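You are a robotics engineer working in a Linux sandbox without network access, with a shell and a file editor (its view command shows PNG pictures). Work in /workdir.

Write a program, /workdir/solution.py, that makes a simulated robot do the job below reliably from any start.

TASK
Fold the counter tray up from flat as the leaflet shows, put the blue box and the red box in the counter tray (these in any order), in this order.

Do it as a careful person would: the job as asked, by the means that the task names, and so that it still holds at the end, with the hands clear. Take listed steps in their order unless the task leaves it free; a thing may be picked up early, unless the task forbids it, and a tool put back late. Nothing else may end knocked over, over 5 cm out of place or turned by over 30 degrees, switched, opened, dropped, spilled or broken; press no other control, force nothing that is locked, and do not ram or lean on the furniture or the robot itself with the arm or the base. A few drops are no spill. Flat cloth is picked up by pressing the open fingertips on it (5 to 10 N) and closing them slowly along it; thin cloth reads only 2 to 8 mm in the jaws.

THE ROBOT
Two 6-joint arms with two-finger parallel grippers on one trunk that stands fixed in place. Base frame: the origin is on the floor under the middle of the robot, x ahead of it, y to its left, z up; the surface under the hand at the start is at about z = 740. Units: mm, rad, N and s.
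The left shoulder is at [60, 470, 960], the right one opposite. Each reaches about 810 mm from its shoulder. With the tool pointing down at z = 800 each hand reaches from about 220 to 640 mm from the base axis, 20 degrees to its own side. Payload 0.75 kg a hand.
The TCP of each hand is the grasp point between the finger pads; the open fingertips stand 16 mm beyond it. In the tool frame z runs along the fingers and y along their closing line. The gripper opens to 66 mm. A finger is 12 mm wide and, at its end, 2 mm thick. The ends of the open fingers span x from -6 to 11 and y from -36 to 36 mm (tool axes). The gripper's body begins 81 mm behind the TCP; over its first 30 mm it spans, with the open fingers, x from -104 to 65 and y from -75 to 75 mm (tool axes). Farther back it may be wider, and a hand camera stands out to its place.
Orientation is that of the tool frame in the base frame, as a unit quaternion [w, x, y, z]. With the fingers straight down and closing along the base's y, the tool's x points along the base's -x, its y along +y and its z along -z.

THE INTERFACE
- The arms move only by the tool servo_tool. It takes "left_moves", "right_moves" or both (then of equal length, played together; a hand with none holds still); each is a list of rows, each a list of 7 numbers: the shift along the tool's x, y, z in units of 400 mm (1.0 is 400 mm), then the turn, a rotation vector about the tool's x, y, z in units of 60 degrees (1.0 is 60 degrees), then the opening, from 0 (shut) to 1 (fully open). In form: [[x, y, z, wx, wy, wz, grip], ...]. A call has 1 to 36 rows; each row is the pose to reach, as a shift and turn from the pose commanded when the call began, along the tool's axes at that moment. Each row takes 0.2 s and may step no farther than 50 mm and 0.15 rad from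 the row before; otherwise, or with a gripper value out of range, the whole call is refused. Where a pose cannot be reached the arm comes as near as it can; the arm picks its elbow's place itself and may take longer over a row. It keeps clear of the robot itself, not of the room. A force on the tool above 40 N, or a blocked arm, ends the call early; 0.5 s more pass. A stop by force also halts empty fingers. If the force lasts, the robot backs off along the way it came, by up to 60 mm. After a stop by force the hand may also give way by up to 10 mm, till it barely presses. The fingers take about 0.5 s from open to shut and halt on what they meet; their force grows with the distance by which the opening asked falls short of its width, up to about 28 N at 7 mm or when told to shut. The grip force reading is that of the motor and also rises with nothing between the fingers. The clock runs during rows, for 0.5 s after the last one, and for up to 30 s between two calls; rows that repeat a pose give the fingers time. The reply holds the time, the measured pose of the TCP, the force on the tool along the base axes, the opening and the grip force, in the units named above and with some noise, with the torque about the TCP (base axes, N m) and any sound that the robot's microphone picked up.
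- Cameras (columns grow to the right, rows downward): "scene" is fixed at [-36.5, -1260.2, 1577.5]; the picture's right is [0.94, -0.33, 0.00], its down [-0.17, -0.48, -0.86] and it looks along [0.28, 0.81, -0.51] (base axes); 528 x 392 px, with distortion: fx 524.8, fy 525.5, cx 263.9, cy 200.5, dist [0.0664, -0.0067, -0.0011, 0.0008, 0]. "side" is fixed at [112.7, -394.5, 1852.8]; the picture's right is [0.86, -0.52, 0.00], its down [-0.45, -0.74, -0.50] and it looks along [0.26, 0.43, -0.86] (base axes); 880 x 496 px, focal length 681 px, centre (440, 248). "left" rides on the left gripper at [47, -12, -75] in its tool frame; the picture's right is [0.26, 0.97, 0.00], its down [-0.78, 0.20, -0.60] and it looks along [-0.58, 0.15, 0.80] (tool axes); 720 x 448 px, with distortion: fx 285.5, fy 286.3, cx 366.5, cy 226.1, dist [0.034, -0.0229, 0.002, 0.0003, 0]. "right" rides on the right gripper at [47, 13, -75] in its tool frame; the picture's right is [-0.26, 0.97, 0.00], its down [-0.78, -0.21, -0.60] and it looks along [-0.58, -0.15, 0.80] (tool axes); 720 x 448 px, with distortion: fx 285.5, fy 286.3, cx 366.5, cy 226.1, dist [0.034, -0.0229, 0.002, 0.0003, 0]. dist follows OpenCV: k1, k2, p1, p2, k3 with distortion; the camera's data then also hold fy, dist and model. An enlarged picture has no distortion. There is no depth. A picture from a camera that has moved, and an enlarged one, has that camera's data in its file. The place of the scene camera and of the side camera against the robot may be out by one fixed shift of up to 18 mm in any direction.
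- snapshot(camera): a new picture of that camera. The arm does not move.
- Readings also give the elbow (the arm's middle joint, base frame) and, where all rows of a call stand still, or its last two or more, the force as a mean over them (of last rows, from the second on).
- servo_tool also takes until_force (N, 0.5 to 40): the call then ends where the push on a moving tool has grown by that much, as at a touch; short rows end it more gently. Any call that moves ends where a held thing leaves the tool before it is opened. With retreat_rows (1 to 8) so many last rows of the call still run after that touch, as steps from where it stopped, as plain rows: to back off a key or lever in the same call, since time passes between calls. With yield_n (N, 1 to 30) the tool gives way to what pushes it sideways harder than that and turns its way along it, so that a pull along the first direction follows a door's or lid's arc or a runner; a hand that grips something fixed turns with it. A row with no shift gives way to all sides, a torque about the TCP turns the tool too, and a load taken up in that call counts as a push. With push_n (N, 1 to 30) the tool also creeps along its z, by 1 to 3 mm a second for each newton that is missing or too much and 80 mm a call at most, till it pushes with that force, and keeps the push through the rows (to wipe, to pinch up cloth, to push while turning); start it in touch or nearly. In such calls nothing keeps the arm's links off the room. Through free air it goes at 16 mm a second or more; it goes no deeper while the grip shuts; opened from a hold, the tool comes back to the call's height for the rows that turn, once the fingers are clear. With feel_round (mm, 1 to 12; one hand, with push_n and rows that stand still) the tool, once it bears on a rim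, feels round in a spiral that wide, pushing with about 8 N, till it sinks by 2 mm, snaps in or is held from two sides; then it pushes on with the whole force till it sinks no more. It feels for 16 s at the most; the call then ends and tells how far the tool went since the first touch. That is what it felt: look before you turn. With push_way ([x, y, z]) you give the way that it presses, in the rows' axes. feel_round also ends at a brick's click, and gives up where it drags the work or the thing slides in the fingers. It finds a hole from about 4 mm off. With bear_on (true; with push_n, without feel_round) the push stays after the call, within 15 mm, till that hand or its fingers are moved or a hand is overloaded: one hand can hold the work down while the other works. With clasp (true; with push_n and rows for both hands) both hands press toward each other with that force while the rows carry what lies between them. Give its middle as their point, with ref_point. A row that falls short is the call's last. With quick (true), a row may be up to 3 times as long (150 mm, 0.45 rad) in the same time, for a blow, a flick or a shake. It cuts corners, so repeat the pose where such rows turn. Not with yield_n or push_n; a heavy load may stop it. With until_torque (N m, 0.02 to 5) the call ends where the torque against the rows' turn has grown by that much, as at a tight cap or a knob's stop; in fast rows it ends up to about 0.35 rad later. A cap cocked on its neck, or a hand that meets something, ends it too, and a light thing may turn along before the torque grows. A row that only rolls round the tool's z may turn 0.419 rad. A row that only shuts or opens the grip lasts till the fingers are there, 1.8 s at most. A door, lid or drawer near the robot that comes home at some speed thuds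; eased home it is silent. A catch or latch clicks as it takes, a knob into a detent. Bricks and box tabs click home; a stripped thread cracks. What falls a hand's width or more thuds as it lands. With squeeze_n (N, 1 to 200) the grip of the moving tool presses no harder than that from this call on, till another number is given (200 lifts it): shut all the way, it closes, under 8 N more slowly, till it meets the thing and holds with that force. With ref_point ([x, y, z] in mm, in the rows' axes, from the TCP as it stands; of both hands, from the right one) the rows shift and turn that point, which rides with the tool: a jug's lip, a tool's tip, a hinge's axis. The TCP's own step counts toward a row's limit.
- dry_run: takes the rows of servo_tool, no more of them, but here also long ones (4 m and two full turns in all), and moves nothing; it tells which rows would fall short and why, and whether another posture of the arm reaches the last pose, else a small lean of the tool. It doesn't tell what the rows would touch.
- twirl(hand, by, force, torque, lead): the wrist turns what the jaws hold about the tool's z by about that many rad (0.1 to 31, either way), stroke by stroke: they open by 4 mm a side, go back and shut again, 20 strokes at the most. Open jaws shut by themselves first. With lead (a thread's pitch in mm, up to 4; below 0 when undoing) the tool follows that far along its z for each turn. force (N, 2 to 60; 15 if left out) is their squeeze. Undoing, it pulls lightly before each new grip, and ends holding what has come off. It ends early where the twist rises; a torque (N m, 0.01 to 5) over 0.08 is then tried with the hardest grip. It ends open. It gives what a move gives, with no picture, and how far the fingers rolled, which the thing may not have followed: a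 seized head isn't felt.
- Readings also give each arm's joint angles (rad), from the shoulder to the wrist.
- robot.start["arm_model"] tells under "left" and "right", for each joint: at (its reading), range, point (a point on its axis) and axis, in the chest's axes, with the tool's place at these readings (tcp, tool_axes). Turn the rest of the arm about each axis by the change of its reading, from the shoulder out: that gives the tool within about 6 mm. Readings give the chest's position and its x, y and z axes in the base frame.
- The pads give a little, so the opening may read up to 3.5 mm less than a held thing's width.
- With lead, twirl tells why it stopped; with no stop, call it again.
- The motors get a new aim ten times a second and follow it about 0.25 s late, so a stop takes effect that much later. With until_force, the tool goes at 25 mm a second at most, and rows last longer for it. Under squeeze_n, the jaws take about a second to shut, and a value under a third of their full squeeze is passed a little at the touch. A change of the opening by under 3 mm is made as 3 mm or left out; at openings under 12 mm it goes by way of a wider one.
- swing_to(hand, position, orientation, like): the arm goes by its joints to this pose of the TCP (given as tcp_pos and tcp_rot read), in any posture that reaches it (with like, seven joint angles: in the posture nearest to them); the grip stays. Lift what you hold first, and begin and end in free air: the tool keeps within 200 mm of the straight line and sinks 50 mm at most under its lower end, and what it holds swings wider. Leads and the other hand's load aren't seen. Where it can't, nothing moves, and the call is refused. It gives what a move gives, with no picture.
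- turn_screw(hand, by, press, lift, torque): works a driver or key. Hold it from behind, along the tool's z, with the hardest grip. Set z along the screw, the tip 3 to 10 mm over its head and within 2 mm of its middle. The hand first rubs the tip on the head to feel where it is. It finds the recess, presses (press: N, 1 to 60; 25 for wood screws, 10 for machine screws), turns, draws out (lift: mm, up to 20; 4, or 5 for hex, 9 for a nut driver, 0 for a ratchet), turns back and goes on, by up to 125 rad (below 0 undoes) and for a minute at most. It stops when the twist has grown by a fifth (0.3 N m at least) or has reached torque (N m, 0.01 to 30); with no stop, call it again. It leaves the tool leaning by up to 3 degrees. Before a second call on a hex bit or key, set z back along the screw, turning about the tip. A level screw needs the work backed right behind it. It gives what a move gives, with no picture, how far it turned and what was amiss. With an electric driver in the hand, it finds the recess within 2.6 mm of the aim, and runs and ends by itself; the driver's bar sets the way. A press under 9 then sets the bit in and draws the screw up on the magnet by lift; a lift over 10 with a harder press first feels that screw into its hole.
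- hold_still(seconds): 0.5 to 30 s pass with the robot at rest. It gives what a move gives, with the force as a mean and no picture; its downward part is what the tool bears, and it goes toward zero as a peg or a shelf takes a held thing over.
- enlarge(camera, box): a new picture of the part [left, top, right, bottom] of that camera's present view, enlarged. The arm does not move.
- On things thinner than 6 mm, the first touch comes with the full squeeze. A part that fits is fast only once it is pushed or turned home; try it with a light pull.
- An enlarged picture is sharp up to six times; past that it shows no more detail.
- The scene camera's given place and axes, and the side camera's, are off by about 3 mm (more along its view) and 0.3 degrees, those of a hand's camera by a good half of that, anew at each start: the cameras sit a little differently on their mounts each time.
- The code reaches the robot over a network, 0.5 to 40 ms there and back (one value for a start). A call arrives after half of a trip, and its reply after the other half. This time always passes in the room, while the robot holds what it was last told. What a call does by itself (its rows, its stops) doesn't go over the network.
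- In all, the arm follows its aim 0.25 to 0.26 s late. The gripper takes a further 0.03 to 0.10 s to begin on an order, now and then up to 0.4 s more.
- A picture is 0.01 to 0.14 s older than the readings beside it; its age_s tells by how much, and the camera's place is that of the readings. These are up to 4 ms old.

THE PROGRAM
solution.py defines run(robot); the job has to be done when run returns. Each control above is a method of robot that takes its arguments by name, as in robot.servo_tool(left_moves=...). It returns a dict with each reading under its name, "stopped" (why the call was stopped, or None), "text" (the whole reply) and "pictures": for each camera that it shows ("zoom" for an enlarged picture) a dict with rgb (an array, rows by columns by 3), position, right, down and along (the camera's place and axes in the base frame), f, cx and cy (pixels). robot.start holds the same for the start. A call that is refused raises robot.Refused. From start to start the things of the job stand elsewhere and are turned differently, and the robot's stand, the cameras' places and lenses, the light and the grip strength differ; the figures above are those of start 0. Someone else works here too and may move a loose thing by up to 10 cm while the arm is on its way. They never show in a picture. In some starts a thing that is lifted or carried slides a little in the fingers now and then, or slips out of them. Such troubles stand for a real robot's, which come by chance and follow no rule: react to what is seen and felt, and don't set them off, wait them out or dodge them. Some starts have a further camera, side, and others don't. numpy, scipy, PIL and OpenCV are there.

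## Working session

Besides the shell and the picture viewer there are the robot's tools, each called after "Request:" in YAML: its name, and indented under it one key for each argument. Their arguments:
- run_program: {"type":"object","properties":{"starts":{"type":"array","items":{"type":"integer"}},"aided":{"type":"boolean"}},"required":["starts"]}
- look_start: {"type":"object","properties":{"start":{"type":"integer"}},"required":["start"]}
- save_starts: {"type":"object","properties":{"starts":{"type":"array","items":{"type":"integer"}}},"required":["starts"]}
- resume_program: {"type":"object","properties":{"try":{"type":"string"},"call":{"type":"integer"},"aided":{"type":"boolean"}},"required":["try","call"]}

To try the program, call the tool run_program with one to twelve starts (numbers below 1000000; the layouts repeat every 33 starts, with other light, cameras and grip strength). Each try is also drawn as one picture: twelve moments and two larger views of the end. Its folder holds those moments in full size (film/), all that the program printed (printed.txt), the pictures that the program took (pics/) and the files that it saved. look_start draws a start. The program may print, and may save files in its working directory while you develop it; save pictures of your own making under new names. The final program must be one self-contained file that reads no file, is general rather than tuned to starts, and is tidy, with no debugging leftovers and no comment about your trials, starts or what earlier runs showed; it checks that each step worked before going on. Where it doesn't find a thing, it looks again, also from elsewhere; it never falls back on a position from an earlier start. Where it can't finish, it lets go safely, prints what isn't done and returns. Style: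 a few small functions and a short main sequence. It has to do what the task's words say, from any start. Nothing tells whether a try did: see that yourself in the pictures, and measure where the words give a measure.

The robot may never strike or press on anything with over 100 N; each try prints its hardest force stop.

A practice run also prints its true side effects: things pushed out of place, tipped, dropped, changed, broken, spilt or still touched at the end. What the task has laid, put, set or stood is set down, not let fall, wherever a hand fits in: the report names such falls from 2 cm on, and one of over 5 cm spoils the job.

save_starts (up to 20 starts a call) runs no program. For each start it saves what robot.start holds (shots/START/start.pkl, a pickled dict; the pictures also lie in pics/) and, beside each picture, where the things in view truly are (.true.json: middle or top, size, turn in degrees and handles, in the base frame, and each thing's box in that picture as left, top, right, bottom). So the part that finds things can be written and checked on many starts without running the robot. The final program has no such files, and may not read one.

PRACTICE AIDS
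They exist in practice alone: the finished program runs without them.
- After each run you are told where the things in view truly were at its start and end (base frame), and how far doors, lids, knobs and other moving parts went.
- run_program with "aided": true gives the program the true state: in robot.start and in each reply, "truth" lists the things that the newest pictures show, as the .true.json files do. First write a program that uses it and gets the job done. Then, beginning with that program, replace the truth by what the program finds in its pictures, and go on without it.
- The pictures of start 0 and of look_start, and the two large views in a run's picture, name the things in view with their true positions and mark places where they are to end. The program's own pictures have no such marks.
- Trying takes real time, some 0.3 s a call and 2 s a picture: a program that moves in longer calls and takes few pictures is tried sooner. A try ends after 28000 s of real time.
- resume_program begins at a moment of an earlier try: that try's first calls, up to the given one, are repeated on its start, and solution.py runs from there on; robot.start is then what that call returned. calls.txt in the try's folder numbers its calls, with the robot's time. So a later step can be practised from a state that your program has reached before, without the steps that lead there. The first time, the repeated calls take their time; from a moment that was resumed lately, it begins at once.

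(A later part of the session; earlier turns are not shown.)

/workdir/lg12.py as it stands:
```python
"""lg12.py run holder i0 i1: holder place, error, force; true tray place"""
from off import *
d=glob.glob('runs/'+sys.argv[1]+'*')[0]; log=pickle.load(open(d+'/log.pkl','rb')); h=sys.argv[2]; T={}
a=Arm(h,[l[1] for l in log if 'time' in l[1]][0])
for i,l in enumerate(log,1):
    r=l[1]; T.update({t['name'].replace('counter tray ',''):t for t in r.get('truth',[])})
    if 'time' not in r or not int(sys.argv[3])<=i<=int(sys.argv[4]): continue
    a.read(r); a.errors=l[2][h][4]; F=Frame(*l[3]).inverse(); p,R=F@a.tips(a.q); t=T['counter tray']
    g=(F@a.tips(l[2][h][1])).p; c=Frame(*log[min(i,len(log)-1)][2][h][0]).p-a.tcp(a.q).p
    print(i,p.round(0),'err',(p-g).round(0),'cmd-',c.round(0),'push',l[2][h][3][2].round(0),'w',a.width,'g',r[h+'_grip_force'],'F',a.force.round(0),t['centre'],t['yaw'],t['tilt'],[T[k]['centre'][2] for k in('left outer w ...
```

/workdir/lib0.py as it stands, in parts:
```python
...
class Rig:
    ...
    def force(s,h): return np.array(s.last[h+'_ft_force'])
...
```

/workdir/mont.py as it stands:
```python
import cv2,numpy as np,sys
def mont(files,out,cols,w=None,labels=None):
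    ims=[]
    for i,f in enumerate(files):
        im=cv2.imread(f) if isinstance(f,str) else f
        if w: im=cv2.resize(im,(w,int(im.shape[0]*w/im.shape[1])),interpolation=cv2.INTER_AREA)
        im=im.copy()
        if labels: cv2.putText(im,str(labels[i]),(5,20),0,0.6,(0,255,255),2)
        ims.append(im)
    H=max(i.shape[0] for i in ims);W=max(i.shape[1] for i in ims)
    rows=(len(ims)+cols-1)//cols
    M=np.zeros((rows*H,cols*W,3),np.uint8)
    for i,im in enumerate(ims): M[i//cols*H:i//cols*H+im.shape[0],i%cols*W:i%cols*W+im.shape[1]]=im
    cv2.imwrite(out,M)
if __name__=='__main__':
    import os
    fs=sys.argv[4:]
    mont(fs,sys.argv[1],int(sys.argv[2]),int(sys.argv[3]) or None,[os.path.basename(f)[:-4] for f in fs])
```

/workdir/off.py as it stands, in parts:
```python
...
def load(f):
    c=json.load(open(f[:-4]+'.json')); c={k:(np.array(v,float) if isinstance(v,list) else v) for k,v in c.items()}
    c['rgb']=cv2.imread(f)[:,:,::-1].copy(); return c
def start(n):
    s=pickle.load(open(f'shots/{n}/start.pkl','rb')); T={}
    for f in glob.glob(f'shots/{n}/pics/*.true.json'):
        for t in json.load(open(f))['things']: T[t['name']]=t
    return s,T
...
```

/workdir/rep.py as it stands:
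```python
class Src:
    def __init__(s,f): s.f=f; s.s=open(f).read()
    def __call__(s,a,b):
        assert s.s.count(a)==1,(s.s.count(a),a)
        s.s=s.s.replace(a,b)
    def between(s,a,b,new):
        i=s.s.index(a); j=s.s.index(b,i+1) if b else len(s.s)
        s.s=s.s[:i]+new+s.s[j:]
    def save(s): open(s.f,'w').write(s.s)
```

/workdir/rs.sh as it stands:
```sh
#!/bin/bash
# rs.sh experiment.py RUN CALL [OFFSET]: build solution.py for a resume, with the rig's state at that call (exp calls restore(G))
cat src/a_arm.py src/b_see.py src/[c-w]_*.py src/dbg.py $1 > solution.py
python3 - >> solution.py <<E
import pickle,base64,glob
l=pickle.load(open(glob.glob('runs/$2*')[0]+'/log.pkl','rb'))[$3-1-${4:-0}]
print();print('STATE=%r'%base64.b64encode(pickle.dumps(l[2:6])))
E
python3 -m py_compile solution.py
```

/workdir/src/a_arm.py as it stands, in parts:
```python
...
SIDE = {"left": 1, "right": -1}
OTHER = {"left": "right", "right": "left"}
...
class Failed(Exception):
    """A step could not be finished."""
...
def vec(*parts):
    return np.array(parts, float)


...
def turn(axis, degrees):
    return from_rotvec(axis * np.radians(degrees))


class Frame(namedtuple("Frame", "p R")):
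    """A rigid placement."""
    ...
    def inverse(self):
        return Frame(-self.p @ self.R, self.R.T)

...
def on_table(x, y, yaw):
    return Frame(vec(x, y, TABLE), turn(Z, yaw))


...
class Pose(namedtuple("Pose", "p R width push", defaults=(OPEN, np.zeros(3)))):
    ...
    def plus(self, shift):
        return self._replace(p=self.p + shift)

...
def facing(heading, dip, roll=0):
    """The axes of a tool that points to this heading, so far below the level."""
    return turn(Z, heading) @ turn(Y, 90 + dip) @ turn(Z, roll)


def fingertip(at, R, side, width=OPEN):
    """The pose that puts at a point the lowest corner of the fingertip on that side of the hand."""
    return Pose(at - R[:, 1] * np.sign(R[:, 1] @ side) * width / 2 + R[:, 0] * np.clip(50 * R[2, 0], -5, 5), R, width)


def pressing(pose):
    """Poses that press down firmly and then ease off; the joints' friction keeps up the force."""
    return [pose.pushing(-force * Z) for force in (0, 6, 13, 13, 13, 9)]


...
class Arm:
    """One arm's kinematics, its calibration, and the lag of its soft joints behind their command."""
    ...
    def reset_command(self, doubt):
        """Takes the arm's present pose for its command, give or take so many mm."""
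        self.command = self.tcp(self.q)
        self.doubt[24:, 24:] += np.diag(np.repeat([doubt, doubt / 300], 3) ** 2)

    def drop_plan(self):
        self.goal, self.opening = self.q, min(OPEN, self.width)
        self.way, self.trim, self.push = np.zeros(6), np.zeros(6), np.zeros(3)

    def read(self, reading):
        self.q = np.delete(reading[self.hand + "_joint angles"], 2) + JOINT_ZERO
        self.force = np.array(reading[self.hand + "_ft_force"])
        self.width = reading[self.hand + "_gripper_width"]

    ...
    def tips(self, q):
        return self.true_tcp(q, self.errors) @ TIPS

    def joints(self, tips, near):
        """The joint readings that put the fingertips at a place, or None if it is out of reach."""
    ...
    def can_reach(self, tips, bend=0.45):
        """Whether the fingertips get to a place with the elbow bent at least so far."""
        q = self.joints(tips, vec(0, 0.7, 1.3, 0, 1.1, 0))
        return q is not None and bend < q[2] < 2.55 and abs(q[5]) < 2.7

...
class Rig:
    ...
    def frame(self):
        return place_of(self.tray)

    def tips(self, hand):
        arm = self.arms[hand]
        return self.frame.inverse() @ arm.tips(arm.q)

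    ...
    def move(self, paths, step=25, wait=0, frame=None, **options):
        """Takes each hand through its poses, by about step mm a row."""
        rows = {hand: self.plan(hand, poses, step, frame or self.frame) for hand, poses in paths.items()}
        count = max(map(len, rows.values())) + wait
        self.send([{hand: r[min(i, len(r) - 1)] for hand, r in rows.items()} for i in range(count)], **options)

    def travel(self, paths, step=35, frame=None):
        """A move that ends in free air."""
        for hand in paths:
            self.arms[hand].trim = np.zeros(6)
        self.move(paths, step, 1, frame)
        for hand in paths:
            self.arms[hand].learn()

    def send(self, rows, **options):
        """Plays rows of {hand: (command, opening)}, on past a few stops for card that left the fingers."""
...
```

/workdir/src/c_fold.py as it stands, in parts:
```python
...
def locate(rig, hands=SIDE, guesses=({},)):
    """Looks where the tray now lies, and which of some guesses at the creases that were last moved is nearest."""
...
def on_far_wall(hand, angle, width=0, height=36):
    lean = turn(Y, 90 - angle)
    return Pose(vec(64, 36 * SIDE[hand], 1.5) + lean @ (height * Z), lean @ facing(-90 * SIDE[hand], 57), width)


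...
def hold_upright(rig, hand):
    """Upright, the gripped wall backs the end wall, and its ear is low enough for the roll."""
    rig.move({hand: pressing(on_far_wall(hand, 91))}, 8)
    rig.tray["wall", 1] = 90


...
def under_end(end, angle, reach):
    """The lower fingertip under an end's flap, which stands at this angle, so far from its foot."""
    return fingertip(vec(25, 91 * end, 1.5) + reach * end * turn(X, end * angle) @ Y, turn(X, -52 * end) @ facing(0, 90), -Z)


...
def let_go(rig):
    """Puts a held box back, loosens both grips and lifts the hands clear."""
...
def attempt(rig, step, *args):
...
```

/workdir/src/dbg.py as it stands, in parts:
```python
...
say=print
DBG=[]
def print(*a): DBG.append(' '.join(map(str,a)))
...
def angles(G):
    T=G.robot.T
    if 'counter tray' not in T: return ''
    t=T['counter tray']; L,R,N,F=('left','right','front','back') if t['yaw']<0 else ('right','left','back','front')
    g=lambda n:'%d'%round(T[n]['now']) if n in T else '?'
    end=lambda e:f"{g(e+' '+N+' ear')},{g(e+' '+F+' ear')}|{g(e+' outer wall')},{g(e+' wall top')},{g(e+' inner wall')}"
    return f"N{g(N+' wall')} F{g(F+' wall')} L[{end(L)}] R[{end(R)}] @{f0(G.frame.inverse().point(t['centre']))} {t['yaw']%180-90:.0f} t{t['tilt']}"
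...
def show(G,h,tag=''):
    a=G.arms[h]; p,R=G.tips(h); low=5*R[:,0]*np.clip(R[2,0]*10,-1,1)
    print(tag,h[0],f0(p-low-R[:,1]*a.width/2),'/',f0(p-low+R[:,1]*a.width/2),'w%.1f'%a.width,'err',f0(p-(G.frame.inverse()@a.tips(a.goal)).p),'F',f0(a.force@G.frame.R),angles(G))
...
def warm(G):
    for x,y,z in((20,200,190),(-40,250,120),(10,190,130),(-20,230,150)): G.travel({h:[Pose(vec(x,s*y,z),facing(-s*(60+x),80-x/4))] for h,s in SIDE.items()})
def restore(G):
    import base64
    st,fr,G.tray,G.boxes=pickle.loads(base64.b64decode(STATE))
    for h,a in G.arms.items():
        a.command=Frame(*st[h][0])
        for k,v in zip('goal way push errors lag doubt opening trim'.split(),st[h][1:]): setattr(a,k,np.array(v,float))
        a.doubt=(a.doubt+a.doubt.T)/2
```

```bash
cd /workdir
awk 'NR>=150&&NR<=184' runs/068_start26408/calls.txt | paste - - - ; P=runs/068_start26408/pics; python3 mont.py v/a.png 2 640 $P/176_left.png $P/194_left.png $P/207_left.png $P/234_left.png
```

```text
150 309.6 s servo_tool	151 313.1 s servo_tool	152 317.5 s servo_tool
153 319.2 s servo_tool	154 319.2 s snapshot	155 322.9 s servo_tool
156 325.8 s servo_tool	157 332.1 s servo_tool	158 335.4 s servo_tool
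159 338.9 s servo_tool	160 343.2 s servo_tool	161 344.9 s servo_tool
162 344.9 s snapshot	163 349.1 s servo_tool	164 350.4 s servo_tool
165 352.2 s servo_tool	166 353.3 s servo_tool	167 355.6 s servo_tool
168 357.7 s servo_tool	169 365.4 s servo_tool	170 369.7 s servo_tool
171 373.0 s servo_tool	172 376.1 s servo_tool	173 376.1 s snapshot
174 381.7 s servo_tool	175 389.4 s servo_tool	176 396.4 s servo_tool
177 399.3 s servo_tool	178 401.0 s servo_tool	179 401.9 s servo_tool
180 404.9 s servo_tool	181 405.8 s servo_tool	182 408.3 s servo_tool
183 409.2 s servo_tool	184 411.8 s servo_tool	
```

View /workdir/v/a.png

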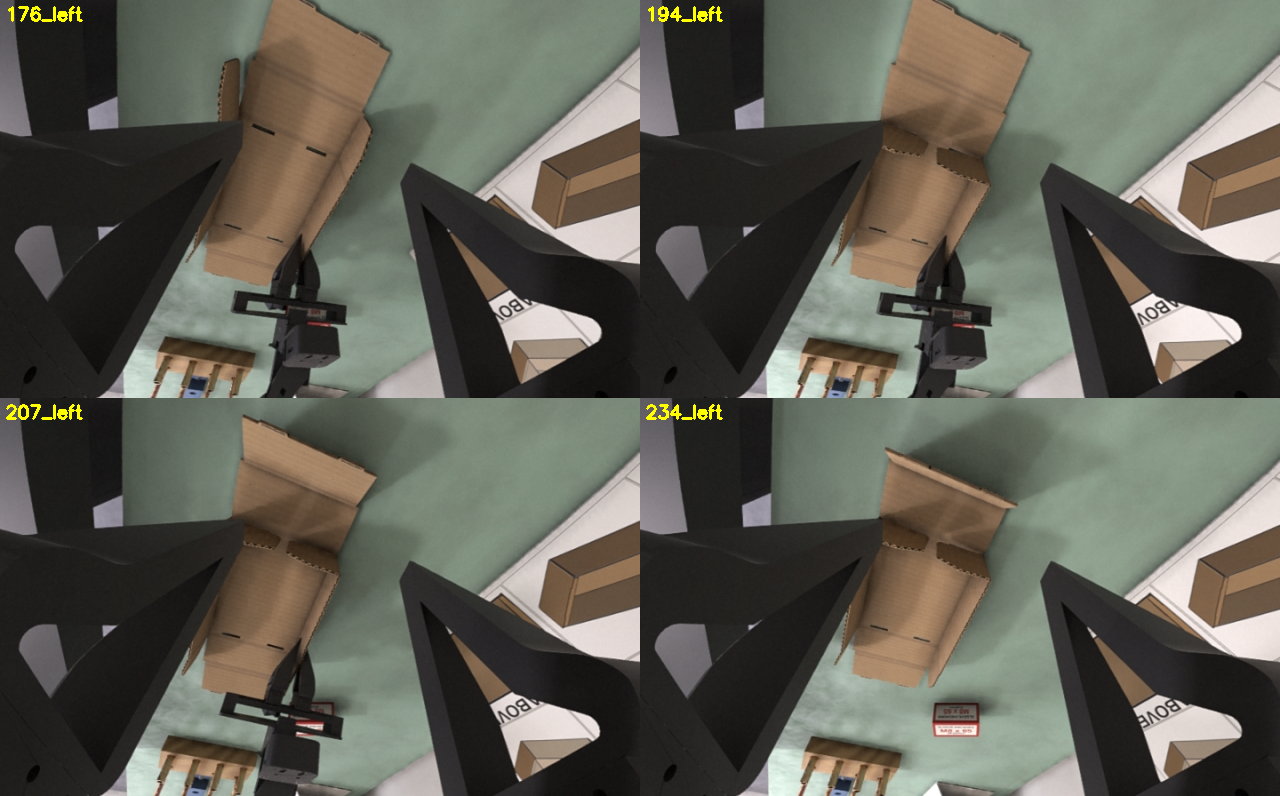

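```bash
cd /workdir && cat > solution.py <<'E'
def run(robot):
    s=robot.start
    for h in('left','right'): print(h,s[h+'_tcp_pos'],s[h+'_ft_force'],s[h+'_gripper_width'],s[h+'_grip_force'])
    print([(t['name'][13:],t['centre'],t.get('now'),t.get('tilt')) for t in s['truth'] if t['name'] in('counter tray','counter tray right outer wall','counter tray right wall top','counter tray front wall')])
E
python3 - <<'E'
from off import *
for d in sorted(glob.glob('runs/05[1-5]_*')+glob.glob('runs/060*')+glob.glob('runs/069*')):
    log=pickle.load(open(d+'/log.pkl','rb')); o=d[5:]
    for h in('right','left'):
        a=Arm(h,[l[1] for l in log if 'time' in l[1]][0]); rows=[]
        for l in log:
            r=l[1]
            if 'time' in r and l[4]['wall',1]>60 and abs(l[2][h][3][2]+9)<.01 and l[2][h][7]==0:
                a.read(r); a.errors=l[2][h][4]; rows.append((a.tips(a.q).p[2]-740,r[h+'_grip_force'],a.force[2]))
        if rows: rows=np.array(rows); o+=' %s z%d..%d g%d F%d'%(h[0],rows[:,0].max(),rows[:,0].min(),np.median(rows[:,1]),np.median(rows[:,2]))
    print(o)
E
```

```text
051_start0 r z36..35 g28 F14 l z38..37 g28 F13
051_start1 r z38..37 g33 F15 l z38..37 g33 F14
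051_start18 r z35..33 g22 F3 l z34..33 g22 F11
051_start3 r z37..35 g28 F14 l z38..36 g29 F14
052_start2 r z36..35 g32 F14 l z37..35 g33 F13
052_start4 r z37..35 g26 F13 l z37..35 g26 F14
052_start5 r z37..35 g33 F14 l z38..36 g33 F14
052_start6 r z38..36 g33 F15 l z37..36 g33 F13
052_start7 r z35..33 g27 F14 l z38..38 g27 F16
052_start8 r z35..32 g11 F12 l z38..36 g26 F14
053_start10 r z35..33 g33 F13 l z39..38 g33 F16
053_start11 r z37..36 g33 F13 l z38..36 g33 F13
053_start7 r z36..34 g26 F13 l z37..36 g26 F15
053_start9 r z38..36 g21 F15 l z38..36 g21 F13
054_start12 r z37..35 g25 F14 l z36..34 g25 F14
054_start13 r z37..35 g33 F15 l z37..36 g33 F14
054_start14 r z37..35 g33 F15 l z38..37 g33 F14
054_start16 r z36..34 g32 F12 l z37..36 g33 F13
054_start19 r z35..33 g26 F12 l z38..35 g25 F12
054_start20 r z39..37 g33 F15 l z36..34 g33 F13
055_start21 r z39..38 g33 F15 l z36..35 g32 F13
055_start23 r z37..36 g25 F14 l z37..35 g25 F15
055_start24 r z37..35 g33 F14 l z37..36 g33 F13
055_start25 r z38..37 g32 F14 l z37..36 g33 F14
055_start26 r z37..36 g24 F12 l z38..36 g24 F14
055_start27 r z37..36 g22 F15 l z34..32 g21 F11
060_start28 r z37..36 g33 F15 l z38..36 g33 F14
060_start29 r z37..36 g33 F14 l z37..35 g33 F13
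060_start30 r z38..36 g22 F15 l z37..35 g21 F13
060_start31 r z37..35 g32 F15 l z38..36 g32 F15
060_start32 r z35..34 g33 F13 l z37..36 g33 F14
069_start16501 r z37..11 g12 F1 l z41..37 g24 F16
069_start26408 r z38..36 g21 F14 l z37..35 g21 F13
069_start33012 r z39..38 g30 F16 l z40..38 g31 F15
```

Request:
resume_program:
  try: "068_start26408"
  call: 168
  aided: true

```text
start 26408: the program ran to its end; ended at 358 s after 0 calls; force stops 0; side effects: tray front is still touched; tray right inner is still touched; picture: runs/070_start26408/film.png
truly, at the start (base frame, mm): counter tray middle [462.0, 147.0, 741.0], turned 83.0 degrees; blue box middle [542.0, 441.0, 761.0], turned 130.0 degrees; counter tray inside top [458.0, 147.0, 743.0], turned 83.0 degrees; red box middle [352.0, -191.0, 761.0], turned -32.0 degrees; counter tray right back ear middle [386.0, 273.0, 741.0], turned to 0.0 degrees (shut 90.0, open 0.0); counter tray left back ear middle [356.0, 43.0, 741.0], turned to 0.0 degrees (shut 90.0, open 0.0); counter tray right wall top middle [481.0, 298.0, 741.0], turned to 0.0 degrees (shut 90.0, open 0.0); counter tray right inner wall middle [485.0, 329.0, 741.0], turned to 0.0 degrees (shut 90.0, open 0.0); counter tray right outer wall middle [477.0, 266.0, 741.0], turned to 0.0 degrees (shut 90.0, open 0.0); counter tray back wall middle [370.0, 158.0, 741.0], turned to 0.0 degrees (shut 90.0, open 0.0); counter tray left inner wall middle [439.0, -36.0, 741.0], turned to 0.0 degrees (shut 90.0, open 0.0); counter tray left wall top middle [443.0, -4.0, 741.0], turned to 0.0 degrees (shut 90.0, open 0.0); counter tray left outer wall middle [447.0, 28.0, 741.0], turned to 0.0 degrees (shut 90.0, open 0.0);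 counter tray right front ear middle [568.0, 250.0, 741.0], turned to 0.0 degrees (shut 90.0, open 0.0); counter tray front wall middle [554.0, 135.0, 741.0], turned to 0.0 degrees (shut 90.0, open 0.0); counter tray left front ear middle [538.0, 20.0, 741.0], turned to 0.0 degrees (shut 90.0, open 0.0)
truly, at the end (base frame, mm): counter tray middle [369.0, 6.0, 757.0], turned 94.0 degrees; blue box middle [542.0, 441.0, 761.0], turned 130.0 degrees; counter tray inside top [365.0, 6.0, 759.0], turned 94.0 degrees; red box middle [540.0, -248.0, 761.0], turned 25.0 degrees; counter tray front wall middle [433.0, 7.0, 790.0], turned to 86.8 degrees (shut 90.0, open 0.0); counter tray right inner wall middle [356.0, 182.0, 801.0], turned to 6.4 degrees (shut 90.0, open 0.0); counter tray right wall top middle [359.0, 155.0, 785.0], turned to 7.2 degrees (shut 90.0, open 0.0); counter tray left front ear middle [441.0, -108.0, 778.0], turned to -0.8 degrees (shut 90.0, open 0.0); counter tray right outer wall middle [361.0, 124.0, 774.0], turned to 12.4 degrees (shut 90.0, open 0.0); counter tray right front ear middle [399.0, 91.0, 796.0], turned to 92.0 degrees (shut 90.0, open 0.0); counter tray left outer wall middle [377.0, -113.0, 748.0], turned to 2.1 degrees (shut 90.0, open 0.0); counter tray right back ear middle [324.0, 87.0, 793.0], turned to 90.9 degrees (shut 90.0, open 0.0); counter tray left wall top middle [379.0, -146.0, 746.0], turned to 0.9 degrees (shut 90.0, open 0.0); counter tray back wall middle [301.0, -1.0, 783.0], turned to 84.8 degrees (shut 90.0, open 0.0); counter tray left inner wall middle [381.0, -177.0, 745.0], turned to 0.6 degrees (shut 90.0, open 0.0); counter tray left back ear middle [303.0, -115.0, 770.0], turned to -11.6 degrees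 (shut 90.0, open 0.0)
truly, parts that move: counter tray right back ear turns from 90 (shut) to 0 (open) degrees: 0 at the start, -26.3 to 172 on the way, 90.9 at the end; counter tray left back ear turns from 90 (shut) to 0 (open) degrees: 0 at the start, -26.3 to 0 on the way, -11.6 at the end; counter tray right wall top turns from 90 (shut) to 0 (open) degrees: 0 at the start, 0 to 7.2 on the way, 7.2 at the end; counter tray right inner wall turns from 90 (shut) to 0 (open) degrees: 0 at the start, -0.1 to 6.4 on the way, 6.4 at the end; counter tray right outer wall turns from 90 (shut) to 0 (open) degrees: 0 at the start, 0 to 12.4 on the way, 12.4 at the end; counter tray back wall turns from 90 (shut) to 0 (open) degrees: 0 at the start, 0 to 145.7 on the way, 84.8 at the end; counter tray left inner wall turns from 90 (shut) to 0 (open) degrees: 0 at the start, 0 to 0.6 on the way, 0.6 at the end; counter tray left wall top turns from 90 (shut) to 0 (open) degrees: 0 at the start, 0 to 0.9 on the way, 0.9 at the end
left [414.3, 168.0, 838.5] [-0.8, 2.7, -6.4] 66.0 0.3
right [440.9, -44.6, 788.5] [-1.9, -2.6, 0.2] 2.4 11.0
[('', [369.0, 6.0, 757.0], None, 6), ('front wall', [433.0, 7.0, 790.0], 86.8, None), ('right wall top', [359.0, 155.0, 785.0], 7.2, None), ('right outer wall', [361.0, 124.0, 774.0], 12.4, None)]
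```

```bash
cd /workdir
for d in runs/05[1-5]_* runs/060_* runs/069_*; do n=$(sed -n '/== fold up the long/,/^over/p' $d/dbg.txt | grep -A1 "left the tool" | grep -c '^crease'); [ $n -gt 0 ] && echo "$d resumed-in-crease $n"; done
cat > solution.py <<'E'
def run(robot):
    s=robot.start
    print(s['text'][:900])
E
python3 - <<'E'
from off import *
s,T=start(12)
print([j['range'] for j in s['arm_model']['right']['joints']] if 'joints' in s['arm_model']['right'] else s['arm_model']['right'])
log=pickle.load(open('runs/069_start33012/log.pkl','rb'))
for i,l in enumerate(log,1):
    if 255<i<266 and 'time' in l[1]: print(i,l[1]['right_tcp_pos'],l[1]['right_joint angles'])
E
awk 'NR>=258&&NR<=278' runs/068_start33012/calls.txt | paste - - -
```

```text
runs/052_start8 resumed-in-crease 1
runs/069_start16501 resumed-in-crease 1
{'at': [0.93497, 0.43598, 0.0, 1.0931, 0.0007, 1.62839, 0.93305], 'range': [[-3.05433, 3.05433], [-1.81514, 1.22173], [0.0, 0.0], [0.03491, 3.10669], [-3.05433, 3.05433], [-1.8326, 2.19911], [-3.05433, 3.05433]], 'point': [[60.0, -470.0, -48.0], [60.0, -470.0, 0.0], [60.0, -470.0, 0.0], [167.3, -324.7, 246.8], [286.0, -163.9, 255.1], [345.3, -83.5, 259.3], [344.3, -84.8, 154.6]], 'axis': [[0.0, 0.0, 1.0], [-0.8045, 0.5939, 0.0], [0.0, 0.0, 0.0], [-0.8045, 0.5939, 0.0], [0.5934, 0.8038, 0.0418], [-0.8046, 0.5939, 0.0008], [-0.01, -0.0123, -0.9999]], 'slides': [False, False, False, False, False, False, False], 'tcp': [343.4, -85.9, 59.6], 'tool_axes': [[-1.0, -0.0011, 0.0092], [-0.0012, 0.9999, -0.0122], [-0.0092, -0.0123, -0.9999]]}
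258 [400.5, -153.5, 958.5] [0.733, 0.398, 0.0, 1.358, 0.037, 1.393, -0.62]
261 [367.4, -438.3, 892.8] [0.082, -0.11, 0.0, 2.309, 0.047, 0.744, 0.021]
263 [366.6, -442.2, 824.1] [0.072, 0.075, 0.0, 2.396, 0.063, 0.471, -0.003]
265 [366.9, -443.7, 811.8] [0.07, 0.113, 0.0, 2.407, 0.059, 0.419, -0.009]
258 550.6 s servo_tool	259 552.1 s servo_tool	260 552.1 s snapshot
261 555.4 s servo_tool	262 555.4 s snapshot	263 555.5 s snapshot
264 557.2 s servo_tool	265 557.3 s snapshot	266 557.3 s snapshot
267 561.2 s servo_tool	268 561.2 s snapshot	269 562.5 s servo_tool
270 562.5 s snapshot	271 563.5 s servo_tool	272 565.3 s servo_tool
273 566.5 s servo_tool	274 569.7 s servo_tool	275 572.9 s servo_tool
276 572.9 s snapshot	277 573.0 s snapshot	278 577.0 s servo_tool
```

Request:
resume_program:
  try: "068_start33012"
  call: 292

```text
start 33012: the program ran to its end; ended at 594 s after 0 calls; force stops 0; side effects: none; picture: runs/071_start33012/film.png
truly, at the start (base frame, mm): counter tray middle [418.0, 82.0, 741.0], turned -136.0 degrees; blue box middle [425.0, 295.0, 761.0], turned -10.0 degrees; counter tray inside top [420.0, 79.0, 743.0], turned -136.0 degrees; red box middle [369.0, -266.0, 761.0], turned -115.0 degrees; counter tray right back ear middle [397.0, -64.0, 741.0], turned to 0.0 degrees (shut 90.0, open 0.0); counter tray right wall top middle [307.0, -23.0, 741.0], turned to 0.0 degrees (shut 90.0, open 0.0); counter tray right inner wall middle [284.0, -45.0, 741.0], turned to 0.0 degrees (shut 90.0, open 0.0); counter tray right outer wall middle [331.0, 0.0, 741.0], turned to 0.0 degrees (shut 90.0, open 0.0); counter tray left front ear middle [438.0, 229.0, 741.0], turned to 0.0 degrees (shut 90.0, open 0.0); counter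 tray left inner wall middle [551.0, 209.0, 741.0], turned to 0.0 degrees (shut 90.0, open 0.0); counter tray left wall top middle [528.0, 187.0, 741.0], turned to 0.0 degrees (shut 90.0, open 0.0); counter tray right front ear middle [270.0, 69.0, 741.0], turned to 0.0 degrees (shut 90.0, open 0.0); counter tray left outer wall middle [505.0, 165.0, 741.0], turned to 0.0 degrees (shut 90.0, open 0.0); counter tray back wall middle [482.0, 15.0, 741.0], turned to 0.0 degrees (shut 90.0, open 0.0); counter tray front wall middle [353.0, 150.0, 741.0], turned to 0.0 degrees (shut 90.0, open 0.0); counter tray left back ear middle [565.0, 96.0, 741.0], turned to 0.0 degrees (shut 90.0, open 0.0)
truly, at the end (base frame, mm): counter tray middle [398.0, 22.0, 741.0], turned -94.0 degrees; blue box middle [400.0, 58.0, 764.0], turned -4.0 degrees; counter tray inside top [402.0, 22.0, 743.0], turned -94.0 degrees; red box middle [370.0, -439.0, 761.0], turned -173.0 degrees; long slit sleeve middle [351.0, -510.0, 786.0], turned -80.0 degrees; long slit sleeve middle [407.0, -510.0, 786.0], turned -115.0 degrees; long slit sleeve middle [463.0, -510.0, 786.0], turned -55.0 degrees; long anchor bolt middle [351.0, -570.0, 798.0], turned -90.0 degrees; drilled bolt holder middle [435.0, -540.0, 757.0], turned -90.0 degrees; long anchor bolt middle [407.0, -570.0, 798.0], turned -90.0 degrees; long anchor bolt middle [463.0, -570.0, 798.0], turned -90.0 degrees; long slit sleeve middle [519.0, -510.0, 786.0], turned -90.0 degrees; long anchor bolt middle [519.0, -570.0, 798.0], turned -90.0 degrees; counter tray left wall top middle [404.0, 110.0, 799.0], turned to 91.4 degrees (shut 90.0, open 0.0); counter tray left front ear middle [369.0, 112.0, 769.0], turned to 89.6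 degrees (shut 90.0, open 0.0); counter tray left outer wall middle [405.0, 113.0, 771.0], turned to 89.5 degrees (shut 90.0, open 0.0)
truly, parts that move: counter tray right back ear turns from 90 (shut) to 0 (open) degrees: 0 at the start, -13.6 to 172 on the way, 89.6 at the end; counter tray right wall top turns from 90 (shut) to 0 (open) degrees: 0 at the start, 0 to 98.4 on the way, 90.6 at the end; counter tray right inner wall turns from 90 (shut) to 0 (open) degrees: 0 at the start, 0 to 109.3 on the way, 88.7 at the end; counter tray right outer wall turns from 90 (shut) to 0 (open) degrees: 0 at the start, 0 to 90.4 on the way, 89.5 at the end; counter tray left front ear turns from 90 (shut) to 0 (open) degrees: 0 at the start, -24.9 to 172 on the way, 89.6 at the end; counter tray left inner wall turns from 90 (shut) to 0 (open) degrees: 0 at the start, 0 to 109.2 on the way, 87.8 at the end; counter tray left wall top turns from 90 (shut) to 0 (open) degrees: 0 at the start, 0 to 98.8 on the way, 91.4 at the end; counter tray right front ear turns from 90 (shut) to 0 (open) degrees: 0 at the start, -24.9 to 172 on the way, 89.6 at the end
time: 593.6
left_tcp_pos: [294.1, 301.3, 1016.3]
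left_tcp_rot: [-0.013, 0.243, 0.97, -0.018]
left_ft_force: [2.1, -2.3, -1.1]
left_torque: [-0.13, -0.2, 0.0]
left_gripper_width: 65.9
left_grip_force: 0.1
left_joint angles: [0.595, -0.213, 0.0, 1.95, 0.042, 1.417, 0.096]
left_elbow: [56.0, 473.1, 1266.1]
right_tcp_pos: [362.8, -443.2, 811.0]
right_tcp_rot: [0.212, -0.018, 0.977, 0.023]
right_ft_force: [2.3, -1.8, 3.6]
right_torque: [0.03, 0.21, 0.05]
right_gripper_width: 65.5
right_grip_force: 0.1
right_joint angles: [0.075, 0.059, 0.0, 2.581, 0.279, 0.075, -0.237]
right_elbow: [136.9, -463.8, 1256.0]
right joints allow a turn about the tool's z of: [3.491, -2.967]
chest position: [0.1, -0.2, 960.0]
chest axes: [[1.0, 0.0, 0.0], [0.0, 1.0, 0.0], [0.0, 0.0, 1.0]]
```

```bash
cd /workdir
sed -n '/== fold the left end/,/== fold the right/p' runs/051_start18/dbg.txt | grep -E "^#|>>" | cut -c1-110 | head -8; n=$(sed -n '/== fold the left end/,$p' runs/051_start18/dbg.txt | grep -m1 '^#' | cut -d' ' -f1 | tr -d '#'); python3 lg12.py 051_start18 right $((n+1)) $((n+35)) | awk 'NR<=4||NR%4==0' | cut -c1-150
python3 - <<'E'
from off import *
out=[]
for d in sorted(glob.glob('runs/05[1-5]_*')+glob.glob('runs/060*')+glob.glob('runs/069*')):
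    log=pickle.load(open(d+'/log.pkl','rb')); ph={}
    for i,l in enumerate(log,1):
        if 'time' not in l[1]: continue
        t=l[4]; k='lay' if t['wall',-1]==0 else 'wall' if t['ear',1,1]<70 else 'end' if t['inner',-1]!=90 else 'box'
        for h in SIDE:
            q=l[1][h+'_joint angles']; ph[k]=min(ph.get(k,(9,)),(abs(q[5]),h[0],i))
    out.append((d[5:],ph))
for k in('lay','wall','end','box'): print(k,sorted((p[k],d) for d,p in out if k in p)[:5])
E
```

```text
#134 m0.004  1.0 -4.9 -0.4
#139 m0.004  0.9 -4.6 -0.6
#147 m0.004  1.2 -4.2 0.1
#155 m0.004  1.1 -5.0 -0.2
#166 m0.004  0.4 -4.0 -0.5
   >> stopped in row 27 (left hand): the held thing left the tool; the commanded pose is now the measured one
   >> stopped in row 12 (left hand): the held thing left the tool; the commanded pose is now the measured one
   >> heard: click, click
135 [ 73. -35. 107.] err [0. 1. 0.] cmd- [ -7.  -1. -74.] push 0.0 w 40.0 g 0.0 F [-11.  -9.   1.] [399.0, 20.0, 741.0] 89.0 0 [742.0, 742.0, 771.0, 7
136 [ 67. -36.  36.] err [-1.  0. -1.] cmd- [ -7.  -6. -21.] push 0.0 w 40.0 g 0.0 F [4. 2. 2.] [399.0, 20.0, 741.0] 89.0 0 [742.0, 742.0, 771.0, 771.
137 [ 65. -36.  35.] err [-2. -0. -2.] cmd- [ -6.  -5. -19.] push -9.0 w 2.0 g 23.3 F [-3. -2. 13.] [397.0, 20.0, 742.0] 89.0 0 [742.0, 742.0, 771.0, 
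138 [ 65. -36.  35.] err [-2. -0. -2.] cmd- [ -6.  -5. -19.] push -9.0 w 2.0 g 23.0 F [-3. -2. 13.] [397.0, 20.0, 742.0] 89.0 0 [742.0, 742.0, 771.0, 
143 [ 68. -37.  34.] err [-1. -1. -3.] cmd- [ -6.  -5. -18.] push -9.0 w 2.0 g 22.8 F [-3. -1. 13.] [397.0, 20.0, 742.0] 89.0 0 [742.0, 742.0, 771.0, 
148 [ 68. -37.  34.] err [-2. -1. -3.] cmd- [ -6.  -4. -18.] push -9.0 w 2.0 g 22.6 F [-1. -1. 14.] [396.0, 18.0, 742.0] 89.0 0 [742.0, 742.0, 771.0, 
152 [ 69. -37.  34.] err [-0. -2. -3.] cmd- [ -7.  -3. -18.] push -9.0 w 2.0 g 23.1 F [-0. -1. 14.] [398.0, 18.0, 741.0] 89.0 0 [742.0, 742.0, 771.0, 
157 [ 68. -36.  34.] err [-0. -2. -3.] cmd- [ 3.  6. 59.] push -9.0 w 2.0 g 22.7 F [-0. -1. 13.] [398.0, 18.0, 742.0] 89.0 0 [742.0, 742.0, 771.0, 771
161 [ 63. -39.  34.] err [-1. -3. -3.] cmd- [-2.  1.  1.] push -9.0 w 2.0 g 22.8 F [1. 0. 3.] [397.0, 15.0, 742.0] 89.0 0 [742.0, 755.0, 771.0, 771.0]
165 [ 62. -39.  34.] err [-2. -3. -3.] cmd- [-2.  1.  1.] push -9.0 w 2.0 g 22.9 F [5. 3. 3.] [396.0, 14.0, 742.0] 90.0 0 [742.0, 747.0, 771.0, 771.0]
lay [((0.084, 'l', 33), '051_start1'), ((0.086, 'l', 31), '069_start16501'), ((0.145, 'l', 29), '060_start29'), ((0.164, 'l', 44), '053_start10'), ((0.25, 'l', 45), '051_start18')]
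wall [((0.258, 'l', 87), '054_start19'), ((0.286, 'r', 105), '053_start11'), ((0.332, 'l', 98), '060_start28'), ((0.34, 'l', 124), '055_start23'), ((0.367, 'r', 104), '055_start25')]
end [((0.126, 'r', 223), '053_start9'), ((0.129, 'r', 239), '055_start26'), ((0.145, 'r', 184), '055_start25'), ((0.15, 'l', 123), '051_start1'), ((0.157, 'r', 232), '053_start11')]
box [((1.293, 'l', 246), '054_start19'), ((1.297, 'l', 229), '054_start13'), ((1.297, 'r', 277), '055_start26'), ((1.307, 'l', 222), '055_start25'), ((1.309, 'l', 238), '060_start30')]
```

```bash
cd /workdir && python3 lg12.py 051_start18 right 157 162 | cut -c1-130; python3 - <<'E'
from off import *
log=pickle.load(open('runs/051_start18/log.pkl','rb'))
for i in (159,160,161): print(i,log[i-1][1].get('stopped'),log[i-1][1]['time'],log[i-1][2]['right'][0][0],log[i-1][1]['right_tcp_pos'])
for d,h,i in(('053_start9','right',223),('055_start26','right',239),('055_start25','right',184),('051_start1','left',123),('051_start1','left',33),('069_start16501','left',31),('060_start29','left',29)):
    log=pickle.load(open('runs/'+d+'/log.pkl','rb')); l=log[i-1]; a=Arm(h,l[1]); a.errors=l[2][h][4]; p,R=Frame(*l[3]).inverse()@a.tips(a.q)
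    print(d,i,p.round(),R[:,2],a.width,l[1][h+'_joint angles'])
E
grep -h "reach" runs/05[1-5]_*/dbg.txt runs/060*/dbg.txt runs/069*/dbg.txt | cut -c1-200
```

```text
157 [ 68. -36.  34.] err [-0. -2. -3.] cmd- [ 3.  6. 59.] push -9.0 w 2.0 g 22.7 F [-0. -1. 13.] [398.0, 18.0, 742.0] 89.0 0 [742.
158 [ 66. -36.  63.] err [-1.  0. -2.] cmd- [ 5.  6. 30.] push 0.0 w 2.0 g 22.8 F [-2. -2. -5.] [399.0, 18.0, 756.0] 89.0 13 [756.
159 [ 66. -35.  64.] err [-0.  1. -1.] cmd- [ -7.  -3. -29.] push 0.0 w 2.0 g 22.5 F [-1. -1. -6.] [400.0, 19.0, 757.0] 89.0 13 [7
160 [ 63. -39.  34.] err [-0. -3. -3.] cmd- [-3.  0.  1.] push -9.0 w 2.0 g 22.8 F [3. 1. 4.] [397.0, 15.0, 742.0] 89.0 0 [742.0, 
161 [ 63. -39.  34.] err [-1. -3. -3.] cmd- [-2.  1.  1.] push -9.0 w 2.0 g 22.8 F [1. 0. 3.] [397.0, 15.0, 742.0] 89.0 0 [742.0, 
162 [ 62. -39.  35.] err [-1. -3. -3.] cmd- [-2.  1.  1.] push -9.0 w 2.0 g 22.9 F [1. 1. 3.] [396.0, 14.0, 741.0] 90.0 0 [742.0, 
159 None 322.2 [475.05 -23.78 854.79] [470.1, -28.8, 825.8]
160 None 324.5 [463.38 -32.41 795.94] [465.7, -33.1, 794.8]
161 None 326.6 [463.38 -32.41 795.94] [465.5, -33.1, 794.8]
053_start9 223 [ -94. -125.   14.] [ 0.15  0.46 -0.87] 45.5 [0.939, 0.442, 0.0, 2.192, 1.438, 0.126, -2.054]
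055_start26 239 [ -73. -132.   14.] [ 0.16  0.47 -0.87] 45.6 [0.908, 0.442, 0.0, 2.204, 1.422, 0.129, -2.164]
055_start25 184 [ -74. -131.   15.] [ 0.15  0.47 -0.87] 45.9 [0.874, 0.449, 0.0, 2.182, 1.407, 0.145, -2.044]
051_start1 123 [-74. 133.  15.] [ 0.16 -0.46 -0.87] 45.7 [0.834, 0.426, 0.0, 2.236, 1.466, 0.15, -2.206]
051_start1 33 [67. 67. 16.] [-0.12 -0.35 -0.93] 0.0 [0.695, 0.305, 0.0, 2.402, 0.815, 0.084, -1.065]
069_start16501 31 [66. 67. 14.] [-0.12 -0.35 -0.93] 0.0 [0.698, 0.307, 0.0, 2.4, 0.756, 0.086, -0.997]
060_start29 29 [74. 58. 17.] [-0.15 -0.34 -0.93] 0.0 [0.588, 0.356, 0.0, 2.272, 0.637, 0.145, -0.894]
   >> left hand out of reach, approached as far as the arm can: row 3 (row 3: the arm would meet the robot's body; short by 6.0 mm and 0.0 rad)
!! #104 fold_long_walls left hand out of reach, approached as far as the arm can: row 3 (row 3: the arm  | N14 F11 L[-1,-1|0,0,0] R[1,0|0,1,1] @3,-1,1 -13 t0
```

```bash
cd /workdir
python3 - <<'E'
from off import *
rows=[]
for d in sorted(glob.glob('runs/05[1-5]_*')+glob.glob('runs/060*')+glob.glob('runs/069*')):
    log=pickle.load(open(d+'/log.pkl','rb')); L=open(d+'/dbg.txt').read().split('\n')
    for k,s in enumerate(L):
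        if s.startswith('broken'):
            e=1 if s[7]=='l' else -1; n=int([x for x in L[k:] if x.startswith('#')][0].split()[0][1:])
            T={}
            for l in log[:n]: T.update({t['name'].replace('counter tray ',''):t for t in l[1].get('truth',[])})
            name='left' if (T['counter tray']['yaw']<0)==(e>0) else 'right'
            rows.append((log[n][4]['outer',e],log[n][4]['top',e],T[name+' outer wall']['now'],T[name+' wall top']['now']))
rows=np.array(rows); print(len(rows)); print(np.percentile(rows,[0,5,50,95,100],axis=0))
E
```

```text
66
[[10.31 37.43  8.7  39.2 ]
 [12.07 38.43  9.18 41.1 ]
 [13.6  39.77 10.7  42.7 ]
 [15.   41.31 11.7  44.25]
 [15.01 43.77 12.6  46.  ]]
```

```bash
cd /workdir && cp src/c_fold.py c_fold_v8.py && cp src/a_arm.py a_arm_v8.py && python3 - <<'E'
from rep import Src
s=Src('src/a_arm.py')
s('''    def can_reach(self, tips, bend=0.45):
        """Whether the fingertips get to a place with the elbow bent at least so far."""
        q = self.joints(tips, vec(0, 0.7, 1.3, 0, 1.1, 0))
        return q is not None and bend < q[2] < 2.55 and abs(q[5]) < 2.7''',
'''    def can_reach(self, tips, elbow=0.45, wrist=0.0):
        """Whether the fingertips get to a place with the elbow and the wrist bent at least so far."""
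        q = self.joints(tips, vec(0, 0.7, 1.3, 0, 1.1, 0))
        return q is not None and elbow < q[2] < 2.55 and abs(q[4]) > wrist and abs(q[5]) < 2.7''')
s('def travel(self, paths, step=35, frame=None):','def travel(self, paths, step=35, frame=None, **options):')
s('self.move(paths, step, 1, frame)','self.move(paths, step, 1, frame, **options)')
s('''                rows = [{**aims, **rest} for rest in rows]
''','''                # A stop resets both hands' aims. The idle hand gets its aim back, but not the other's squeeze.
                rows = [{**aims, **rest} for rest in rows]
                options.pop("squeeze_n", None)
''')
s.save()
s=Src('src/c_fold.py')
s('product((0.8, 0.5), (90, 78, 65), sorted(SIDE, key=lambda hand: -SIDE[hand] * (box["y"] - 80))):',
  'product((0.8, 0.65, 0.5), (90, 78, 65), sorted(SIDE, key=lambda hand: SIDE[hand] * (80 - box["y"]))):')
s('grasp.plus(z * Z), bend) for','grasp.plus(z * Z), bend, 0.3) for')
s('''    middle = {hand: fingertip(3 * Z, facing(-65 * side - rig.tray["yaw"], 68), X, 0) for hand, side in SIDE.items()}
''','''    dips = {hand: np.interp(np.linalg.norm(rig.frame.p - arm.shoulder), (480, 570), (80, 68)) for hand, arm in rig.arms.items()}
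    middle = {hand: fingertip(3 * Z, facing(-65 * side - rig.tray["yaw"], dips[hand]), X, 0) for hand, side in SIDE.items()}
''')
s('rig.travel({hand: [on_far_wall(hand, angle, 40, 106)]})','rig.travel({hand: [on_far_wall(hand, angle, 40, 106)]}, squeeze_n=200)')
s('''    rig.move({hand: pressing(on_far_wall(hand, 91))}, 8)
    rig.tray["wall", 1] = 90
''','''    upright = on_far_wall(hand, 91)
    rig.move({hand: [upright.plus(4 * Z), *pressing(upright)]}, 8)
    rig.tray["wall", 1] = 90
    show(rig, hand, 'holding g%.0f' % rig.robot.last[hand + '_grip_force'])  # DBG
    if rig.arms[hand].force[2] < 6:
        raise Failed("the tray isn't held down")
''')
s.between('def raise_end(','def astride_end','''def end_is_up(rig, end):
    return rig.tray["outer", end] > 7 and rig.tray["outer", end] + rig.tray["top", end] > 35


def scoop_end(rig, hand):
    """The holder lifts the tray so that a finger gets under the end's flap, past its top crease if that already bends."""
    end, holder, top = SIDE[hand], OTHER[hand], rig.tray["top", SIDE[hand]]
    grip, beside = on_far_wall(holder, rig.tray["wall", 1]), under_end(end, 2, 72 + 62 * np.cos(np.radians(top)))
    way = ((2, 104), (12, 104), (25, 100), (35, 85)) if top < 15 else ((2, 50), (30, 45))
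    under, *lift = (under_end(end, angle, reach) for angle, reach in way)
    rig.travel({hand: [beside.plus(80 * Z)]})
    rig.travel({hand: [beside]})
    rig.move({holder: [grip, grip.plus(28 * Z)]}, 8, wait=1)
    rig.move({hand: [under]}, 10)
    hold_upright(rig, holder)
    rig.move({hand: lift}, 10)
    show(rig, hand, 'scooped')  # DBG


def raise_end(rig, hand):
    """Bends an end's flap up at its foot, and breaks its top crease between the fingers."""
    end = SIDE[hand]

    def around(outer, dip, width):
        tip = vec(0, 91 * end, 3) + 50 * end * turn(X, end * outer) @ Y
        return fingertip(tip, turn(X, end * (dip - 90)) @ facing(0, 90), -end * Y, width)

    scoop_end(rig, hand)
    rig.move({hand: [around(*row) for row in ((70, 40, 34), (45, 60, 26), (25, 85, 24), (8, 108, 20), (4, 118, 16))]}, 10, wait=2)
    show(rig, hand, 'broken')  # DBG
    rig.move({hand: [around(15, 90, 40), around(15, 90, 50).plus(80 * Z)]}, 15)
    locate(rig, [hand], [{("outer", end): outer, ("top", end): top} for outer, top in ((15, 40), (0, 0))])
    print('est', round(rig.tray["outer", end]), round(rig.tray["top", end]))  # DBG
    if not end_is_up(rig, end):
        raise Failed("the end's flap doesn't come up")


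''')
s('''    if rig.tray["outer", end] + rig.tray["top", end] < 35:
        raise_end(rig, hand)
    else:
        hold_upright(rig, holder)
''','''    print('est', *(round(rig.tray[c, end]) for c in ("outer", "top", "inner")))  # DBG
    if end_is_up(rig, end):
        hold_upright(rig, holder)
    else:
        raise_end(rig, hand)
''')
s.save()
E
cat > e23.py <<'E'
def exp(G):
    restore(G)
    for a in G.arms.values(): a.reset_command(15); a.drop_plan()
    G.work_place=on_table(386,10,0)
    G.tray.update({('ear',1,1):90,('ear',-1,1):90,('ear',-1,-1):-11,'x':381})
    let_go(G); warm(G)
    ok=attempt(G,fold_end,'left'); say(ok,angles(G))
E
./rs.sh e23.py 069_start26408 150
```

```text
(no output)
```

Request:
resume_program:
  try: "068_start26408"
  call: 172
  aided: true

```text
start 26408: the program ran to its end; ended at 535 s after 63 calls; force stops 0; side effects: none; picture: runs/072_start26408/film.png
truly, at the start (base frame, mm): counter tray middle [462.0, 147.0, 741.0], turned 83.0 degrees; blue box middle [542.0, 441.0, 761.0], turned 130.0 degrees; counter tray inside top [458.0, 147.0, 743.0], turned 83.0 degrees; red box middle [352.0, -191.0, 761.0], turned -32.0 degrees; counter tray right back ear middle [386.0, 273.0, 741.0], turned to 0.0 degrees (shut 90.0, open 0.0); counter tray left back ear middle [356.0, 43.0, 741.0], turned to 0.0 degrees (shut 90.0, open 0.0); counter tray right wall top middle [481.0, 298.0, 741.0], turned to 0.0 degrees (shut 90.0, open 0.0); counter tray right inner wall middle [485.0, 329.0, 741.0], turned to 0.0 degrees (shut 90.0, open 0.0); counter tray right outer wall middle [477.0, 266.0, 741.0], turned to 0.0 degrees (shut 90.0, open 0.0); counter tray back wall middle [370.0, 158.0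, 741.0], turned to 0.0 degrees (shut 90.0, open 0.0); counter tray left inner wall middle [439.0, -36.0, 741.0], turned to 0.0 degrees (shut 90.0, open 0.0); counter tray left wall top middle [443.0, -4.0, 741.0], turned to 0.0 degrees (shut 90.0, open 0.0); counter tray left outer wall middle [447.0, 28.0, 741.0], turned to 0.0 degrees (shut 90.0, open 0.0); counter tray right front ear middle [568.0, 250.0, 741.0], turned to 0.0 degrees (shut 90.0, open 0.0); counter tray front wall middle [554.0, 135.0, 741.0], turned to 0.0 degrees (shut 90.0, open 0.0); counter tray left front ear middle [538.0, 20.0, 741.0], turned to 0.0 degrees (shut 90.0, open 0.0)
truly, at the end (base frame, mm): counter tray middle [376.0, 10.0, 741.0], turned 91.0 degrees; blue box middle [542.0, 441.0, 761.0], turned 130.0 degrees; counter tray inside top [372.0, 10.0, 743.0], turned 91.0 degrees; red box middle [540.0, -248.0, 761.0], turned 25.0 degrees; counter tray right wall top middle [374.0, 97.0, 799.0], turned to 91.1 degrees (shut 90.0, open 0.0); counter tray right inner wall middle [374.0, 93.0, 771.0], turned to 88.2 degrees (shut 90.0, open 0.0); counter tray right outer wall middle [374.0, 101.0, 771.0], turned to 89.5 degrees (shut 90.0, open 0.0); counter tray right front ear middle [409.0, 98.0, 769.0], turned to 89.6 degrees (shut 90.0, open 0.0); counter tray right back ear middle [337.0, 97.0, 770.0], turned to 89.5 degrees (shut 90.0, open 0.0); counter tray front wall middle [440.0, 11.0, 771.0], turned to 89.9 degrees (shut 90.0, open 0.0); counter tray back wall middle [311.0, 8.0, 771.0], turned to 88.0 degrees (shut 90.0, open 0.0); counter tray left front ear middle [442.0, -105.0, 769.0], turned to -0.7 degrees (shut 90.0, open 0.0); counter tray left back ear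 middle [307.0, -107.0, 769.0], turned to -11.6 degrees (shut 90.0, open 0.0); counter tray left inner wall middle [379.0, -175.0, 743.0], turned to 0.8 degrees (shut 90.0, open 0.0); counter tray left wall top middle [378.0, -143.0, 742.0], turned to 0.6 degrees (shut 90.0, open 0.0); counter tray left outer wall middle [378.0, -110.0, 742.0], turned to 0.6 degrees (shut 90.0, open 0.0)
truly, parts that move: counter tray right back ear turns from 90 (shut) to 0 (open) degrees: 0 at the start, 0 to 90.9 on the way, 89.5 at the end; counter tray left back ear turns from 90 (shut) to 0 (open) degrees: 0 at the start, -11.6 to 0 on the way, -11.6 at the end; counter tray right wall top turns from 90 (shut) to 0 (open) degrees: 0 at the start, 0 to 98.4 on the way, 91.1 at the end; counter tray right inner wall turns from 90 (shut) to 0 (open) degrees: 0 at the start, 0 to 109.6 on the way, 88.2 at the end; counter tray right outer wall turns from 90 (shut) to 0 (open) degrees: 0 at the start, 0 to 90.5 on the way, 89.5 at the end; counter tray back wall turns from 90 (shut) to 0 (open) degrees: 0 at the start, 0 to 88 on the way, 88 at the end; counter tray left inner wall turns from 90 (shut) to 0 (open) degrees: 0 at the start, 0 to 1.3 on the way, 0.8 at the end; counter tray left wall top turns from 90 (shut) to 0 (open) degrees: 0 at the start, 0 to 1.3 on the way, 0.6 at the end
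True N88 F90 L[90,90|90,91,88] R[-12,-1|1,1,1] @-7,0,1 1 t0
```

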